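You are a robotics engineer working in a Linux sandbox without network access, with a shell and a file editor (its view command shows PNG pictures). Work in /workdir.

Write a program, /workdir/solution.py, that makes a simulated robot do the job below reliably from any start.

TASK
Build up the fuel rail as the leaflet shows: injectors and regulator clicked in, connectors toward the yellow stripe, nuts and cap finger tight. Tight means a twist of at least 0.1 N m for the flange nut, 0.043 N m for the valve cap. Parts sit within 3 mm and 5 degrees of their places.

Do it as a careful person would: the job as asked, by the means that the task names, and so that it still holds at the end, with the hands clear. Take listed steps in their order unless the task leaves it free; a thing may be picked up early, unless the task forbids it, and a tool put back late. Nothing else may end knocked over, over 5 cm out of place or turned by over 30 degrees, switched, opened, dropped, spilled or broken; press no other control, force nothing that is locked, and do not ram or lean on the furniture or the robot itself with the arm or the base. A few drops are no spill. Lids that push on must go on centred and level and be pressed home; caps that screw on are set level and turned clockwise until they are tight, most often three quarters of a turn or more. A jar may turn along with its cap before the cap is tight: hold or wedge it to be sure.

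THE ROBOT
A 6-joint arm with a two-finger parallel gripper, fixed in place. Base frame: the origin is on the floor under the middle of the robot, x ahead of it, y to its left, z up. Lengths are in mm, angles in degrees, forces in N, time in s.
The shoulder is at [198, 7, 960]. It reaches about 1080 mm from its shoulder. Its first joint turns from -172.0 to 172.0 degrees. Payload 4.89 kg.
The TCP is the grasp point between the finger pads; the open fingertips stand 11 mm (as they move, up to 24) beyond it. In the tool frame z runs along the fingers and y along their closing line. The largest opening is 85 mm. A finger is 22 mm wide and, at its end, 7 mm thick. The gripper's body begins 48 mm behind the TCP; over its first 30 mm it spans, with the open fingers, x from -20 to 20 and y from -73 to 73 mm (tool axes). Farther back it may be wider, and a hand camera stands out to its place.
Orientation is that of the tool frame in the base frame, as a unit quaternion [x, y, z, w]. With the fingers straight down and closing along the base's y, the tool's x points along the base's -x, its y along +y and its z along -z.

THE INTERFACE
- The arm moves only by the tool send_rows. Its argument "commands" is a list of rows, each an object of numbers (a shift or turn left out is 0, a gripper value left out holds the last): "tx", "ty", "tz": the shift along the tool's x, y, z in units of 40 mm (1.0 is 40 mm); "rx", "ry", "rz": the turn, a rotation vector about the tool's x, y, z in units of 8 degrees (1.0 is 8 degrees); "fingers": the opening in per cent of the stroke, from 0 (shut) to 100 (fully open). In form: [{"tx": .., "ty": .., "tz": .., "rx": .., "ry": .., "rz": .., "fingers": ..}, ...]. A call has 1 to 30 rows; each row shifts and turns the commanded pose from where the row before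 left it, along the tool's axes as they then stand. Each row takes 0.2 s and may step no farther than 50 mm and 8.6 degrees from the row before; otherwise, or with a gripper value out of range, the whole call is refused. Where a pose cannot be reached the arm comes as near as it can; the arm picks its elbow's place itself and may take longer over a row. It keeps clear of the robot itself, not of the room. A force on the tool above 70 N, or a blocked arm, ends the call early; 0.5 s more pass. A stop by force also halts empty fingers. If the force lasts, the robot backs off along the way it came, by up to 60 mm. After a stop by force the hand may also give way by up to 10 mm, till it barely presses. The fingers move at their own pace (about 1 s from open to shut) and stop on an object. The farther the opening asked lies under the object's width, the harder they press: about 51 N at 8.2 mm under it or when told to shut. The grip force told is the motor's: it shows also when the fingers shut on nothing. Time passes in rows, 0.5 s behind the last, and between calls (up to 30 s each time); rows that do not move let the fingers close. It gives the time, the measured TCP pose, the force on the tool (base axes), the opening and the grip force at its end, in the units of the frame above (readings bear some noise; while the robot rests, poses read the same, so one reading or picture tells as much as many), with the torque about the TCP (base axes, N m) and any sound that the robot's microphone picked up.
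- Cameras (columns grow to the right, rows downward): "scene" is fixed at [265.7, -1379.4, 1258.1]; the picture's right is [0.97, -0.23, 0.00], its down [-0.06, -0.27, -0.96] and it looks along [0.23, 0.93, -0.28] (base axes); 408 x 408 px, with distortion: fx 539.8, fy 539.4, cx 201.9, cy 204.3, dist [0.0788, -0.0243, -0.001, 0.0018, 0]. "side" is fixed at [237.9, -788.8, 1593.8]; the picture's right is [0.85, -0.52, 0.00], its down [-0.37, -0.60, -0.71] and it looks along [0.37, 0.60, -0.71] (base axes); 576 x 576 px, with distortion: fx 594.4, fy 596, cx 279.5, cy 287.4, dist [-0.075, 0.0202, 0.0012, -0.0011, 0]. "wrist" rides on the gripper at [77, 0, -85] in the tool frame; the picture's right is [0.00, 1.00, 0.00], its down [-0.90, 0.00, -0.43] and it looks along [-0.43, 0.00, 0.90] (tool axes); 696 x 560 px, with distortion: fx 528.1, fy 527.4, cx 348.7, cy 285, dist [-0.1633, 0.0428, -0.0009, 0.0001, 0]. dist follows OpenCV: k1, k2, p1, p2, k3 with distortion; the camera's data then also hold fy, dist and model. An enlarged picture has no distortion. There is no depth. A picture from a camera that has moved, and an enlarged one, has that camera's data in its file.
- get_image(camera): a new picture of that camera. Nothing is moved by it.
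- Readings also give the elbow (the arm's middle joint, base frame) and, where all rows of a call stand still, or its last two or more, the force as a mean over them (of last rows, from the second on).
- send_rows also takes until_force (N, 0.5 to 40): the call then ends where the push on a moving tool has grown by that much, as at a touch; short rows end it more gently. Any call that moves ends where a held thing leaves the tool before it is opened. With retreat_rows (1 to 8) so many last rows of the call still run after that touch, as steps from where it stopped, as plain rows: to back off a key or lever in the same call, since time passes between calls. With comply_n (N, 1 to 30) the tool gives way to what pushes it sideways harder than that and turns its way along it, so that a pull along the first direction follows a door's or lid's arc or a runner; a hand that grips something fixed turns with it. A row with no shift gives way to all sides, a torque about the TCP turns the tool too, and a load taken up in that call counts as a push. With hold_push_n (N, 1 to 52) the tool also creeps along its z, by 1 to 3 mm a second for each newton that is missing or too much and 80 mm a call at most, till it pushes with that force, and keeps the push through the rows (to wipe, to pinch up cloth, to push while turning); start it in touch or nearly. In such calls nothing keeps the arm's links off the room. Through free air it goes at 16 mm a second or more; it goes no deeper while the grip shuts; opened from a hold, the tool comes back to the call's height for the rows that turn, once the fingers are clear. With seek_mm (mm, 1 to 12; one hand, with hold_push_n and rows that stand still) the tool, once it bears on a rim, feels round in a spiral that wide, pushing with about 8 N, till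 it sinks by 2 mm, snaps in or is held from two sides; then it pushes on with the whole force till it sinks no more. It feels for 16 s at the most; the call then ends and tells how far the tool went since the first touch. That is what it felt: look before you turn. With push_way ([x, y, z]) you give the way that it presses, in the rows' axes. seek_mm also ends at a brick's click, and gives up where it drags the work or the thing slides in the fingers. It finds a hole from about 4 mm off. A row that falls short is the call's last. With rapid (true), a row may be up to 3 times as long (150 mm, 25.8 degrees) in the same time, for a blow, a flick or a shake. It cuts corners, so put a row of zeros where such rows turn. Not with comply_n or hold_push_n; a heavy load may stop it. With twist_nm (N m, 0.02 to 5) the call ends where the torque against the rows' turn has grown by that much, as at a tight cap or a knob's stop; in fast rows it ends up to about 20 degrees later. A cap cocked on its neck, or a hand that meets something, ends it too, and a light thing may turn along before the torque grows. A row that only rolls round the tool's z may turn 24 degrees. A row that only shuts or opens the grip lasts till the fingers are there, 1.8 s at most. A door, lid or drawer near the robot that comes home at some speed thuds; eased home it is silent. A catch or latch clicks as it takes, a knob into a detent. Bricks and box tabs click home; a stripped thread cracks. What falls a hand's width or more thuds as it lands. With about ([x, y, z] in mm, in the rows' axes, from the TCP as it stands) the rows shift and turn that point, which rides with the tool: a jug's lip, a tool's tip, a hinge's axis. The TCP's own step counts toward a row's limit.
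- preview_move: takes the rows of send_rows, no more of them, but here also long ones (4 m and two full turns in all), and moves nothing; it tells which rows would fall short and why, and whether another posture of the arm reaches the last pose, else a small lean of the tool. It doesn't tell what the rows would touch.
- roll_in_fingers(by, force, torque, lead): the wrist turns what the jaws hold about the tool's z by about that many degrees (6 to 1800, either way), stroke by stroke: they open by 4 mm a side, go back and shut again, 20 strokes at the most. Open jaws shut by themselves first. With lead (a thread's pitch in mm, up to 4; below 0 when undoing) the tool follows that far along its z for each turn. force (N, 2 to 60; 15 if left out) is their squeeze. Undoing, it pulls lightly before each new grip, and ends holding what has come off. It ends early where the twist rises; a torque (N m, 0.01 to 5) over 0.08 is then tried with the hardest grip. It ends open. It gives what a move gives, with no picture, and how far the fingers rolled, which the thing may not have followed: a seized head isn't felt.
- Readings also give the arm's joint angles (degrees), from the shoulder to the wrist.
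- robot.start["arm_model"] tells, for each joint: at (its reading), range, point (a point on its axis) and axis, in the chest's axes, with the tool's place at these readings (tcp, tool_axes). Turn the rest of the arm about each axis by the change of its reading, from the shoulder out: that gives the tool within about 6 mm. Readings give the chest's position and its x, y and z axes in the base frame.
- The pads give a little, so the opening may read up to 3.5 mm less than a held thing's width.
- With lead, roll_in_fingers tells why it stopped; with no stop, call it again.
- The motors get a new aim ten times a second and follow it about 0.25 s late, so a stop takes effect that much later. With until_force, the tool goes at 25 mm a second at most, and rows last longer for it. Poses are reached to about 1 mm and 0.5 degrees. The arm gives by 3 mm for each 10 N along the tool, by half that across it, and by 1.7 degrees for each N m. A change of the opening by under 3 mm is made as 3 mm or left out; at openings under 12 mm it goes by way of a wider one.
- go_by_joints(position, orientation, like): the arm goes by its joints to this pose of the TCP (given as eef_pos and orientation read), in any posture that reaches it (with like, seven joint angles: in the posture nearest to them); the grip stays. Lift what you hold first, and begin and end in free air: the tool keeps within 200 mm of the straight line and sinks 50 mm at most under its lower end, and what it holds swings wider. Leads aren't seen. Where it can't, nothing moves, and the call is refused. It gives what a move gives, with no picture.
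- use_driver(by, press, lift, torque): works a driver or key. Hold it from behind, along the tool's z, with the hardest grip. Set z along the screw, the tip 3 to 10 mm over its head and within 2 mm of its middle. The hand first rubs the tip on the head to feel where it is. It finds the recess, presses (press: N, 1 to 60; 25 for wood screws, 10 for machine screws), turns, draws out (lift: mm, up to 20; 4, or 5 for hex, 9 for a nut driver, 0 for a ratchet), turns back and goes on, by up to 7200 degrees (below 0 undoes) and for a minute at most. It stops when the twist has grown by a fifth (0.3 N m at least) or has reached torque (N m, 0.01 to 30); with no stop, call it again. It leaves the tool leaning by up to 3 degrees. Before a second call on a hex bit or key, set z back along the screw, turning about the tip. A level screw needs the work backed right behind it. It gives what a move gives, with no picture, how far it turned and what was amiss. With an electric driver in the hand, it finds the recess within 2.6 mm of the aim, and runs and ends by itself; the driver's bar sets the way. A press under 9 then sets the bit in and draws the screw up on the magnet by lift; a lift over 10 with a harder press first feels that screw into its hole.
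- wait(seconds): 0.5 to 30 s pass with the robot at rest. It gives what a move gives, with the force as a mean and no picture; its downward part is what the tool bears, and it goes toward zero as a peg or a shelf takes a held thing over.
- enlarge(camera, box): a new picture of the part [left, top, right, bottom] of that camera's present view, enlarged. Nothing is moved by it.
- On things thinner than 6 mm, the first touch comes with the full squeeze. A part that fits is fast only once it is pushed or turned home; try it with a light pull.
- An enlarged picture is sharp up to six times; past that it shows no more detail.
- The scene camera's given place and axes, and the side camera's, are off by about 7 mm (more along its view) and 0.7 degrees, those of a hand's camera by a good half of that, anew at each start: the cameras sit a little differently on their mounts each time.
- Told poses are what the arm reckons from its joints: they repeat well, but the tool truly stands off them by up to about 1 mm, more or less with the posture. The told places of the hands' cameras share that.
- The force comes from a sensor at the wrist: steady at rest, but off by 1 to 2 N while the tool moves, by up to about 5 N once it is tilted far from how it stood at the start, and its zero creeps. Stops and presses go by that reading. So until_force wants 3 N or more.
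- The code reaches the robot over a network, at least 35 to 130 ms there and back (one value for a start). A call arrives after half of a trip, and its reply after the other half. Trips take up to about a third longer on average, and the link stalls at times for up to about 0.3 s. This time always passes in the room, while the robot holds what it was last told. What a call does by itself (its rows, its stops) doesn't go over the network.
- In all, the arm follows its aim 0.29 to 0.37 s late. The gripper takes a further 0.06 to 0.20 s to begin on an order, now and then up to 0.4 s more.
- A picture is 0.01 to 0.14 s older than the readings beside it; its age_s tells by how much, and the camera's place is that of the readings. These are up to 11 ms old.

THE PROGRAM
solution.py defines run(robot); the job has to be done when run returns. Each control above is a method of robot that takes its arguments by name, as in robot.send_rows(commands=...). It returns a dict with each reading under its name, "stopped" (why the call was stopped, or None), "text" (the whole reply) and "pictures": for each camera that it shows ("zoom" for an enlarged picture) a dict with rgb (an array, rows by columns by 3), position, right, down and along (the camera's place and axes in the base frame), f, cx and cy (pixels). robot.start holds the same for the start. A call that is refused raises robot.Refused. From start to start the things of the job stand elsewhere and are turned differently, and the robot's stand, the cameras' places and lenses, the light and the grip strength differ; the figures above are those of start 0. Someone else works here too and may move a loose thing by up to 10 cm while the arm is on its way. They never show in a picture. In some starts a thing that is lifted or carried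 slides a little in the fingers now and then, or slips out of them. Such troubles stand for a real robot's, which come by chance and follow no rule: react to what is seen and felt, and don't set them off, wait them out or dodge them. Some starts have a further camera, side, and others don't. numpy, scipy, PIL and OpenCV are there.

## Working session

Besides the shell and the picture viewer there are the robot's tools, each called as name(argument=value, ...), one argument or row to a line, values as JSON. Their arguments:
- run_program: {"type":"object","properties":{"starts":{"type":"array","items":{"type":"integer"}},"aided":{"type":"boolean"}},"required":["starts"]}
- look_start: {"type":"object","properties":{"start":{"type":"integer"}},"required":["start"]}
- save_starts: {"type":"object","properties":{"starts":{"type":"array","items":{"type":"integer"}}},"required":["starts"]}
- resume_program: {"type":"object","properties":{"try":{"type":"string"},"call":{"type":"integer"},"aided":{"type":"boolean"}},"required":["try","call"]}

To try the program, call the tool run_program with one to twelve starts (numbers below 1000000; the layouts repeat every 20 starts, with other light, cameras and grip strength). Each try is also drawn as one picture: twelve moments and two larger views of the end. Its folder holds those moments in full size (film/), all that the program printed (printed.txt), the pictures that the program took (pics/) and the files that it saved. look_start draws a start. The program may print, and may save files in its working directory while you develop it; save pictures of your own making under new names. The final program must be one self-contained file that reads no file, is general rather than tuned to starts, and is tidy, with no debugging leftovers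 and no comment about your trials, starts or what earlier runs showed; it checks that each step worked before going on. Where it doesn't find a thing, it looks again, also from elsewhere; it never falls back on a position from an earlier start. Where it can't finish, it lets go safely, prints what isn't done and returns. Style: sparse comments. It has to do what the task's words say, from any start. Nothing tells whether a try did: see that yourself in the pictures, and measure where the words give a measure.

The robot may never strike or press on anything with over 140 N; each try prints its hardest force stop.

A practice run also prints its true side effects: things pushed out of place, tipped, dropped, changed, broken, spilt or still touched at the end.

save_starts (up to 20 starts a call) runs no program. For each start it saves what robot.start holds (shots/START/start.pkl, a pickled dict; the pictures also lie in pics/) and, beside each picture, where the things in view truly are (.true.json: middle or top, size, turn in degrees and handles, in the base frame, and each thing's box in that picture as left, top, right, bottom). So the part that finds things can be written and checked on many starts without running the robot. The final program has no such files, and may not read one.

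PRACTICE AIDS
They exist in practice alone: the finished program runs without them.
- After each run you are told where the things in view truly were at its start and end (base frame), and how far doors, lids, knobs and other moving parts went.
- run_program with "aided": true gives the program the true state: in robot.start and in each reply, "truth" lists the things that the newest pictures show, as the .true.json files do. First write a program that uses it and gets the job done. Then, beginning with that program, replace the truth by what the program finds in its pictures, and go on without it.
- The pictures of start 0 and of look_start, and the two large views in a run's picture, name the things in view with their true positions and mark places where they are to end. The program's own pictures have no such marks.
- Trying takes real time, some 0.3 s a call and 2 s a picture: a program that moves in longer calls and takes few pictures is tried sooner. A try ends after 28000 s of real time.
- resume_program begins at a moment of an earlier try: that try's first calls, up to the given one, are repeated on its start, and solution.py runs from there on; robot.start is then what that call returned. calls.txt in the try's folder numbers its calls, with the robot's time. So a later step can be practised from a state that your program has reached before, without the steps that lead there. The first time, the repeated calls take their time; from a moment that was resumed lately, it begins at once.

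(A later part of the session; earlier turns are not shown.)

run_program(
  starts=[0,1,2,3,5,6,7,9,10,13,25,27],
)

```text
start 0: the program ran to its end; ended at 1601 s after 658 calls; force stops 0; side effects: none; picture: runs/023_start0/film.png
truly, at the start (base frame, mm): fuel rail middle [582.0, 102.0, 763.0], turned -11.0 degrees; green injector middle [664.0, 11.0, 753.0], turned 86.0 degrees; green injector middle [506.0, -239.0, 749.0], turned -16.0 degrees; green injector middle [812.0, 228.0, 749.0], turned 16.0 degrees; green injector middle [499.0, -116.0, 749.0], turned -40.0 degrees; flange nut middle [729.0, -248.0, 745.0], turned 107.0 degrees; flange nut middle [752.0, -479.0, 745.0], turned 52.0 degrees; pressure regulator middle [610.0, -404.0, 759.0], turned 149.0 degrees; valve cap middle [792.0, -400.0, 748.0], turned -31.0 degrees
truly, at the end (base frame, mm): fuel rail middle [565.0, -585.0, 765.0], turned 119.0 degrees; green injector middle [603.0, -205.0, 812.0], turned -91.0 degrees; green injector middle [603.0, -135.0, 812.0], turned -91.0 degrees; green injector middle [603.0, -275.0, 812.0], turned -88.0 degrees; green injector middle [603.0, -65.0, 812.0], turned -88.0 degrees; flange nut middle [729.0, -248.0, 745.0], turned 107.0 degrees; flange nut middle [752.0, -479.0, 745.0], turned 52.0 degrees; pressure regulator middle [610.0, -404.0, 759.0], turned 149.0 degrees; valve cap middle [792.0, -400.0, 748.0], turned -31.0 degrees
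Setback: the rail is not in the fingers.
Setback: the rail is not where it was.
Setback: the rail is not where it was.
Setback: the rail is not where it was.
Setback: the rail is not where it was.
Setback: the rail is not where it was.
Setback: the rail is not where it was.
Stopped: the rail gets no nearer to its seat.
Not fitted: 1 x rail, 2 x flange nut, 1 x regulator, 1 x valve cap
robot time 1601.3 calls 658

start 1: the program ran to its end; ended at 572 s after 260 calls; force stops 0; side effects: none; picture: runs/023_start1/film.png
truly, at the start (base frame, mm): fuel rail middle [728.0, 297.0, 763.0], turned 95.0 degrees; green injector middle [505.0, 216.0, 749.0], turned -135.0 degrees; green injector middle [742.0, 63.0, 749.0], turned -79.0 degrees; green injector middle [554.0, 420.0, 749.0], turned 81.0 degrees; green injector middle [464.0, 23.0, 749.0], turned 119.0 degrees; flange nut middle [518.0, -69.0, 745.0], turned 114.0 degrees; flange nut middle [438.0, -104.0, 745.0], turned 69.0 degrees; pressure regulator middle [765.0, -246.0, 758.0], turned 79.0 degrees; valve cap middle [726.0, -385.0, 748.0], turned 62.0 degrees
truly, at the end (base frame, mm): fuel rail middle [849.0, 305.0, 760.0], turned 84.0 degrees; green injector middle [603.0, 15.0, 812.0], turned -89.0 degrees; green injector middle [603.0, -55.0, 812.0], turned -91.0 degrees; green injector middle [603.0, -125.0, 812.0], turned -88.0 degrees; green injector middle [603.0, 85.0, 812.0], turned -91.0 degrees; flange nut middle [518.0, -69.0, 745.0], turned 114.0 degrees; flange nut middle [438.0, -104.0, 745.0], turned 69.0 degrees; pressure regulator middle [765.0, -246.0, 758.0], turned 79.0 degrees; valve cap middle [726.0, -385.0, 748.0], turned 62.0 degrees;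 leaflet middle [939.0, 110.0, 873.0], turned -100.0 degrees; silicone can middle [1020.0, 500.0, 847.0], turned -111.0 degrees
Setback: the rail is not in the fingers.
Setback: the rail is not where it was.
Setback: the rail is not where it was.
Setback: the rail is not where it was.
Setback: there is no room to take the rail.
Setback: there is no room to take the rail.
Setback: there is no room to take the rail.
Setback: there is no room to take the rail.
Setback: there is no room to take the rail.
Stopped: there is no room to take the rail.
Not fitted: 1 x rail, 2 x flange nut, 1 x regulator, 1 x valve cap
robot time 571.6 calls 260

start 2: the program ran to its end; ended at 1450 s after 527 calls; force stops 0; side effects: none; picture: runs/023_start2/film.png
truly, at the start (base frame, mm): fuel rail middle [395.0, 161.0, 763.0], turned 106.0 degrees; green injector middle [654.0, 153.0, 749.0], turned 169.0 degrees; green injector middle [644.0, -26.0, 753.0], turned 8.0 degrees; green injector middle [695.0, 251.0, 749.0], turned 29.0 degrees; green injector middle [567.0, 117.0, 749.0], turned -156.0 degrees; flange nut middle [475.0, -349.0, 745.0], turned -14.0 degrees; flange nut middle [778.0, -371.0, 745.0], turned 159.0 degrees; pressure regulator middle [688.0, -283.0, 758.0], turned -7.0 degrees; valve cap middle [706.0, -531.0, 748.0], turned 4.0 degrees
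truly, at the end (base frame, mm): fuel rail middle [572.0, -110.0, 859.0], turned -90.0 degrees; green injector middle [553.0, -15.0, 812.0], turned -92.0 degrees; green injector middle [553.0, -155.0, 812.0], turned -88.0 degrees; green injector middle [553.0, -225.0, 812.0], turned -91.0 degrees; green injector middle [553.0, -85.0, 812.0], turned -92.0 degrees; flange nut middle [588.0, -50.0, 875.0], turned -137.0 degrees; flange nut middle [588.0, -190.0, 875.0], turned 108.0 degrees; pressure regulator middle [559.0, -245.0, 897.0], turned 53.0 degrees; valve cap middle [559.0, 5.0, 882.0], turned -99.0 degrees; leaflet middle [894.0, -118.0, 873.0], turned -78.0 degrees
Setback: the rail is not in the fingers.
Setback: the flange nut is not in the fingers.
Setback: the regulator is not in the fingers.
Setback: the valve cap is not in the fingers.
The fuel rail is built up.
robot time 1449.9 calls 527

start 3: the program ran to its end; ended at 1024 s after 410 calls; force stops 0; side effects: none; picture: runs/023_start3/film.png
truly, at the start (base frame, mm): fuel rail middle [558.0, -255.0, 763.0], turned -37.0 degrees; green injector middle [590.0, -68.0, 749.0], turned -36.0 degrees; green injector middle [563.0, -422.0, 749.0], turned 77.0 degrees; green injector middle [706.0, -116.0, 750.0], turned 58.0 degrees; green injector middle [504.0, -525.0, 749.0], turned 149.0 degrees; flange nut middle [43.0, -713.0, 745.0], turned -18.0 degrees; flange nut middle [142.0, -654.0, 745.0], turned 34.0 degrees; pressure regulator middle [368.0, -346.0, 759.0], turned 138.0 degrees; valve cap middle [317.0, -398.0, 748.0], turned 30.0 degrees
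truly, at the end (base frame, mm): fuel rail middle [569.0, -176.0, 768.0], turned -125.0 degrees; green injector middle [487.0, -367.0, 812.0], turned -134.0 degrees; green injector middle [437.0, -416.0, 812.0], turned -134.0 degrees; green injector middle [338.0, -515.0, 812.0], turned -136.0 degrees; green injector middle [388.0, -465.0, 812.0], turned -136.0 degrees; flange nut middle [43.0, -713.0, 745.0], turned -18.0 degrees; flange nut middle [134.0, -671.0, 745.0], turned 65.0 degrees; pressure regulator middle [368.0, -346.0, 759.0], turned 138.0 degrees; valve cap middle [317.0, -398.0, 748.0], turned 30.0 degrees
Setback: the rail is not in the fingers.
Setback: the rail is not where it was.
Setback: the rail is not where it was.
Setback: the rail is not where it was.
Setback: the rail is not where it was.
Setback: the rail is not where it was.
Setback: the rail is not where it was.
Setback: the rail is not where it was.
Setback: the rail is not where it was.
Stopped: the rail is not where it was.
Not fitted: 1 x rail, 2 x flange nut, 1 x regulator, 1 x valve cap
robot time 1024.3 calls 410

start 5: the program ran to its end; ended at 812 s after 335 calls; force stops 0; side effects: none; picture: runs/023_start5/film.png
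truly, at the start (base frame, mm): fuel rail middle [439.0, 28.0, 763.0], turned -115.0 degrees; green injector middle [660.0, 352.0, 749.0], turned -10.0 degrees; green injector middle [671.0, 131.0, 749.0], turned 136.0 degrees; green injector middle [584.0, 57.0, 755.0], turned 90.0 degrees; green injector middle [632.0, 265.0, 749.0], turned 127.0 degrees; flange nut middle [533.0, -357.0, 745.0], turned 1.0 degrees; flange nut middle [712.0, -212.0, 745.0], turned -172.0 degrees; pressure regulator middle [694.0, -117.0, 758.0], turned -27.0 degrees; valve cap middle [508.0, -483.0, 748.0], turned -134.0 degrees; leaflet middle [864.0, -230.0, 873.0], turned -84.0 degrees
truly, at the end (base frame, mm): fuel rail middle [480.0, 215.0, 765.0], turned -65.0 degrees; green injector middle [553.0, -225.0, 812.0], turned -91.0 degrees; green injector middle [553.0, -155.0, 812.0], turned -89.0 degrees; green injector middle [553.0, -85.0, 812.0], turned -89.0 degrees; green injector middle [553.0, -15.0, 812.0], turned -92.0 degrees; flange nut middle [533.0, -357.0, 745.0], turned 1.0 degrees; flange nut middle [712.0, -212.0, 745.0], turned -172.0 degrees; pressure regulator middle [694.0, -117.0, 758.0], turned -27.0 degrees; valve cap middle [508.0, -483.0, 748.0], turned -134.0 degrees
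Setback: the rail is not in the fingers.
Setback: there is no room to take the rail.
Setback: there is no room to take the rail.
Setback: there is no room to take the rail.
Setback: there is no room to take the rail.
Setback: there is no room to take the rail.
Setback: there is no room to take the rail.
Setback: there is no room to take the rail.
Setback: there is no room to take the rail.
Stopped: there is no room to take the rail.
Not fitted: 1 x rail, 2 x flange nut, 1 x regulator, 1 x valve cap
robot time 812.3 calls 335

start 6: the program ran to its end; ended at 1517 s after 621 calls; force stops 0; side effects: fr cap on the floor; picture: runs/023_start6/film.png
truly, at the start (base frame, mm): fuel rail middle [594.0, 272.0, 763.0], turned -1.0 degrees; green injector middle [692.0, 194.0, 749.0], turned -42.0 degrees; green injector middle [527.0, -94.0, 749.0], turned 153.0 degrees; green injector middle [625.0, 9.0, 756.0], turned 108.0 degrees; green injector middle [544.0, 22.0, 753.0], turned 137.0 degrees; flange nut middle [475.0, -177.0, 745.0], turned -69.0 degrees; flange nut middle [597.0, -520.0, 745.0], turned -46.0 degrees; pressure regulator middle [686.0, -325.0, 761.0], turned 9.0 degrees; valve cap middle [468.0, -491.0, 748.0], turned -179.0 degrees
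truly, at the end (base frame, mm): fuel rail middle [622.0, -160.0, 859.0], turned -90.0 degrees; green injector middle [603.0, -275.0, 812.0], turned -91.0 degrees; green injector middle [603.0, -65.0, 812.0], turned -92.0 degrees; green injector middle [603.0, -135.0, 812.0], turned -91.0 degrees; green injector middle [603.0, -205.0, 812.0], turned -91.0 degrees; flange nut middle [638.0, -100.0, 875.0], turned 75.0 degrees; flange nut middle [638.0, -240.0, 875.0], turned -45.0 degrees; pressure regulator middle [609.0, -295.0, 897.0], turned 103.0 degrees; valve cap middle [293.0, -147.0, 8.0], turned -114.0 degrees; silicone can middle [1020.0, 350.0, 847.0], turned -111.0 degrees
Setback: the rail is not in the fingers.
Setback: the flange nut is not in the fingers.
Setback: there is no room to take the flange nut.
Setback: the regulator is not in the fingers.
Setback: there is no room to take the flange nut.
Setback: there is no free way for the arm.
Setback: the valve cap is not in the fingers.
Setback: no loose valve cap is to be seen.
Setback: no loose valve cap is to be seen.
Setback: no loose valve cap is to be seen.
Setback: no loose valve cap is to be seen.
Setback: no loose valve cap is to be seen.
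Setback: no loose valve cap is to be seen.
Setback: no loose valve cap is to be seen.
Setback: no loose valve cap is to be seen.
Stopped: no loose valve cap is to be seen.
Not fitted: 1 x valve cap
robot time 1517.2 calls 621

start 7: the program ran to its end; ended at 1222 s after 493 calls; force stops 0; side effects: none; picture: runs/023_start7/film.png
truly, at the start (base frame, mm): fuel rail middle [715.0, 322.0, 763.0], turned -2.0 degrees; green injector middle [625.0, 574.0, 749.0], turned 85.0 degrees; green injector middle [772.0, 226.0, 749.0], turned 90.0 degrees; green injector middle [717.0, 536.0, 749.0], turned 104.0 degrees; green injector middle [736.0, 139.0, 754.0], turned -30.0 degrees; flange nut middle [501.0, 15.0, 745.0], turned -105.0 degrees; flange nut middle [752.0, -262.0, 745.0], turned -169.0 degrees; pressure regulator middle [793.0, 59.0, 758.0], turned -163.0 degrees; valve cap middle [614.0, -181.0, 748.0], turned -159.0 degrees
truly, at the end (base frame, mm): fuel rail middle [699.0, -409.0, 765.0], turned 151.0 degrees; green injector middle [653.0, -25.0, 812.0], turned -91.0 degrees; green injector middle [653.0, 115.0, 812.0], turned -89.0 degrees; green injector middle [653.0, 45.0, 812.0], turned -89.0 degrees; green injector middle [653.0, 185.0, 812.0], turned -89.0 degrees; flange nut middle [501.0, 15.0, 745.0], turned -105.0 degrees; flange nut middle [752.0, -262.0, 745.0], turned -169.0 degrees; pressure regulator middle [793.0, 59.0, 758.0], turned -163.0 degrees; valve cap middle [614.0, -181.0, 748.0], turned -159.0 degrees; copper paste tin middle [1060.0, -420.0, 794.0], turned -70.0 degrees
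Setback: the rail is not in the fingers.
Setback: the rail is not where it was.
Setback: the rail is not where it was.
Setback: the rail is not where it was.
Setback: the rail is not where it was.
Setback: the rail is not where it was.
Setback: the rail is not where it was.
Setback: the rail is not where it was.
Setback: the rail is not where it was.
Stopped: the rail is not where it was.
Not fitted: 1 x rail, 2 x flange nut, 1 x regulator, 1 x valve cap
robot time 1222.4 calls 493

start 9: the program ran to its end; ended at 1069 s after 520 calls; force stops 0; side effects: none; picture: runs/023_start9/film.png
truly, at the start (base frame, mm): fuel rail middle [689.0, 37.0, 763.0], turned 4.0 degrees; green injector middle [542.0, 335.0, 749.0], turned -172.0 degrees; green injector middle [885.0, 113.0, 749.0], turned 141.0 degrees; green injector middle [651.0, 286.0, 749.0], turned 80.0 degrees; green injector middle [596.0, 137.0, 749.0], turned -38.0 degrees; flange nut middle [616.0, -378.0, 745.0], turned 85.0 degrees; flange nut middle [538.0, -290.0, 745.0], turned -7.0 degrees; pressure regulator middle [679.0, -375.0, 758.0], turned 44.0 degrees; valve cap middle [576.0, -166.0, 748.0], turned 66.0 degrees
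truly, at the end (base frame, mm): fuel rail middle [672.0, -160.0, 859.0], turned -90.0 degrees; green injector middle [653.0, -275.0, 812.0], turned -88.0 degrees; green injector middle [653.0, -135.0, 812.0], turned -89.0 degrees; green injector middle [653.0, -205.0, 812.0], turned -88.0 degrees; green injector middle [653.0, -65.0, 812.0], turned -89.0 degrees; flange nut middle [688.0, -240.0, 875.0], turned 75.0 degrees; flange nut middle [659.0, -254.0, 875.0], turned 0.0 degrees; pressure regulator middle [679.0, -375.0, 758.0], turned 44.0 degrees; valve cap middle [576.0, -166.0, 748.0], turned 66.0 degrees; silicone can middle [1070.0, 350.0, 847.0], turned -111.0 degrees
Setback: the rail is not in the fingers.
Setback: the flange nut is not in the fingers.
Setback: no loose flange nut is to be seen.
Setback: no loose flange nut is to be seen.
Setback: no loose flange nut is to be seen.
Setback: no loose flange nut is to be seen.
Setback: no loose flange nut is to be seen.
Setback: no loose flange nut is to be seen.
Setback: no loose flange nut is to be seen.
Setback: no loose flange nut is to be seen.
Setback: no loose flange nut is to be seen.
Stopped: no loose flange nut is to be seen.
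Not fitted: 1 x flange nut, 1 x regulator, 1 x valve cap
robot time 1068.6 calls 520

start 10: the program ran to its end; ended at 1136 s after 456 calls; force stops 0; side effects: none; picture: runs/023_start10/film.png
truly, at the start (base frame, mm): fuel rail middle [413.0, 87.0, 763.0], turned 87.0 degrees; green injector middle [654.0, 250.0, 749.0], turned -177.0 degrees; green injector middle [523.0, 405.0, 749.0], turned -29.0 degrees; green injector middle [679.0, 49.0, 749.0], turned 150.0 degrees; green injector middle [490.0, -8.0, 755.0], turned -156.0 degrees; flange nut middle [700.0, -210.0, 745.0], turned -173.0 degrees; flange nut middle [554.0, -287.0, 745.0], turned 119.0 degrees; pressure regulator middle [420.0, -189.0, 758.0], turned 125.0 degrees; valve cap middle [448.0, -265.0, 748.0], turned -142.0 degrees; leaflet middle [846.0, -55.0, 873.0], turned -87.0 degrees
truly, at the end (base frame, mm): fuel rail middle [638.0, -517.0, 765.0], turned 153.0 degrees; green injector middle [553.0, 35.0, 812.0], turned -91.0 degrees; green injector middle [553.0, -105.0, 812.0], turned -89.0 degrees; green injector middle [553.0, -35.0, 812.0], turned -91.0 degrees; green injector middle [553.0, -175.0, 812.0], turned -91.0 degrees; flange nut middle [700.0, -210.0, 745.0], turned -173.0 degrees; flange nut middle [554.0, -287.0, 745.0], turned 119.0 degrees; pressure regulator middle [420.0, -189.0, 758.0], turned 125.0 degrees; valve cap middle [448.0, -265.0, 748.0], turned -142.0 degrees; copper paste tin middle [960.0, -570.0, 794.0], turned -70.0 degrees
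Setback: the rail is not in the fingers.
Setback: the rail is not where it was.
Setback: the rail is not where it was.
Setback: the rail is not where it was.
Setback: the rail is not where it was.
Setback: the rail is not where it was.
Setback: the rail is not where it was.
Setback: the rail is not where it was.
Setback: the rail is not in the fingers.
Stopped: the rail is not in the fingers.
Not fitted: 1 x rail, 2 x flange nut, 1 x regulator, 1 x valve cap
robot time 1136.1 calls 456

start 13: the program ran to its end; ended at 1403 s after 492 calls; force stops 0; side effects: none; picture: runs/023_start13/film.png
truly, at the start (base frame, mm): fuel rail middle [643.0, 28.0, 763.0], turned 1.0 degrees; green injector middle [609.0, -82.0, 757.0], turned -12.0 degrees; green injector middle [508.0, -60.0, 749.0], turned 178.0 degrees; green injector middle [770.0, -80.0, 749.0], turned -142.0 degrees; green injector middle [876.0, 107.0, 749.0], turned -165.0 degrees; flange nut middle [804.0, -483.0, 745.0], turned -101.0 degrees; flange nut middle [605.0, -526.0, 745.0], turned -161.0 degrees; pressure regulator middle [768.0, -282.0, 758.0], turned -107.0 degrees; valve cap middle [846.0, -519.0, 748.0], turned 88.0 degrees
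truly, at the end (base frame, mm): fuel rail middle [672.0, -210.0, 859.0], turned -90.0 degrees; green injector middle [653.0, -325.0, 812.0], turned -89.0 degrees; green injector middle [653.0, -255.0, 812.0], turned -92.0 degrees; green injector middle [653.0, -185.0, 812.0], turned -91.0 degrees; green injector middle [653.0, -115.0, 812.0], turned -92.0 degrees; flange nut middle [688.0, -150.0, 875.0], turned -165.0 degrees; flange nut middle [688.0, -290.0, 875.0], turned -166.0 degrees; pressure regulator middle [659.0, -345.0, 897.0], turned -150.0 degrees; valve cap middle [659.0, -95.0, 882.0], turned 165.0 degrees; leaflet middle [987.0, -210.0, 873.0], turned -100.0 degrees
Setback: the rail is not in the fingers.
Setback: the flange nut is not in the fingers.
Setback: the regulator is not in the fingers.
Setback: the valve cap is not in the fingers.
The fuel rail is built up.
robot time 1403.3 calls 492

start 25: the program ran to its end; ended at 1058 s after 421 calls; force stops 0; side effects: none; picture: runs/023_start25/film.png
truly, at the start (base frame, mm): fuel rail middle [439.0, 28.0, 763.0], turned -115.0 degrees; green injector middle [659.0, 353.0, 749.0], turned -10.0 degrees; green injector middle [671.0, 131.0, 749.0], turned 136.0 degrees; green injector middle [584.0, 58.0, 755.0], turned 90.0 degrees; green injector middle [632.0, 265.0, 749.0], turned 127.0 degrees; flange nut middle [533.0, -357.0, 745.0], turned 1.0 degrees; flange nut middle [712.0, -212.0, 745.0], turned -172.0 degrees; pressure regulator middle [694.0, -117.0, 758.0], turned -27.0 degrees; valve cap middle [508.0, -483.0, 748.0], turned -134.0 degrees
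truly, at the end (base frame, mm): fuel rail middle [498.0, -573.0, 765.0], turned 158.0 degrees; green injector middle [553.0, -225.0, 812.0], turned -91.0 degrees; green injector middle [553.0, -155.0, 812.0], turned -89.0 degrees; green injector middle [553.0, -85.0, 812.0], turned -88.0 degrees; green injector middle [553.0, -15.0, 812.0], turned -92.0 degrees; flange nut middle [533.0, -357.0, 745.0], turned 1.0 degrees; flange nut middle [712.0, -212.0, 745.0], turned -172.0 degrees; pressure regulator middle [694.0, -117.0, 758.0], turned -27.0 degrees; valve cap middle [514.0, -449.0, 748.0], turned -112.0 degrees
Setback: the rail is not in the fingers.
Setback: the rail is not where it was.
Setback: the rail is not where it was.
Setback: the rail is not where it was.
Setback: the rail is not where it was.
Setback: the rail is not where it was.
Setback: the rail is not where it was.
Setback: the rail is not where it was.
Setback: the rail is not where it was.
Stopped: the rail is not where it was.
Not fitted: 1 x rail, 2 x flange nut, 1 x regulator, 1 x valve cap
robot time 1058.2 calls 421

start 27: the program ran to its end; ended at 1210 s after 489 calls; force stops 0; side effects: none; picture: runs/023_start27/film.png
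truly, at the start (base frame, mm): fuel rail middle [715.0, 322.0, 763.0], turned -2.0 degrees; green injector middle [625.0, 574.0, 749.0], turned 85.0 degrees; green injector middle [772.0, 225.0, 749.0], turned 90.0 degrees; green injector middle [717.0, 535.0, 749.0], turned 104.0 degrees; green injector middle [736.0, 138.0, 754.0], turned -30.0 degrees; flange nut middle [501.0, 15.0, 745.0], turned -105.0 degrees; flange nut middle [752.0, -262.0, 745.0], turned -169.0 degrees; pressure regulator middle [793.0, 59.0, 758.0], turned -163.0 degrees; valve cap middle [614.0, -182.0, 748.0], turned -159.0 degrees
truly, at the end (base frame, mm): fuel rail middle [711.0, -391.0, 765.0], turned 180.0 degrees; green injector middle [653.0, -25.0, 812.0], turned -91.0 degrees; green injector middle [653.0, 115.0, 812.0], turned -88.0 degrees; green injector middle [653.0, 45.0, 812.0], turned -88.0 degrees; green injector middle [653.0, 185.0, 812.0], turned -88.0 degrees; flange nut middle [501.0, 15.0, 745.0], turned -105.0 degrees; flange nut middle [752.0, -262.0, 745.0], turned -169.0 degrees; pressure regulator middle [793.0, 59.0, 758.0], turned -163.0 degrees; valve cap middle [614.0, -182.0, 748.0], turned -159.0 degrees; copper paste tin middle [1060.0, -420.0, 794.0], turned -70.0 degrees
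Setback: the injector is not in the fingers.
Setback: the injector is not in the fingers.
Setback: the rail is not in the fingers.
Setback: the rail is not where it was.
Setback: the rail is not where it was.
Setback: the rail is not where it was.
Setback: the rail is not where it was.
Setback: the rail is not where it was.
Setback: the rail is not where it was.
Setback: the rail is not where it was.
Setback: the rail is not where it was.
Stopped: the rail is not where it was.
Not fitted: 1 x rail, 2 x flange nut, 1 x regulator, 1 x valve cap
robot time 1210.0 calls 489
```

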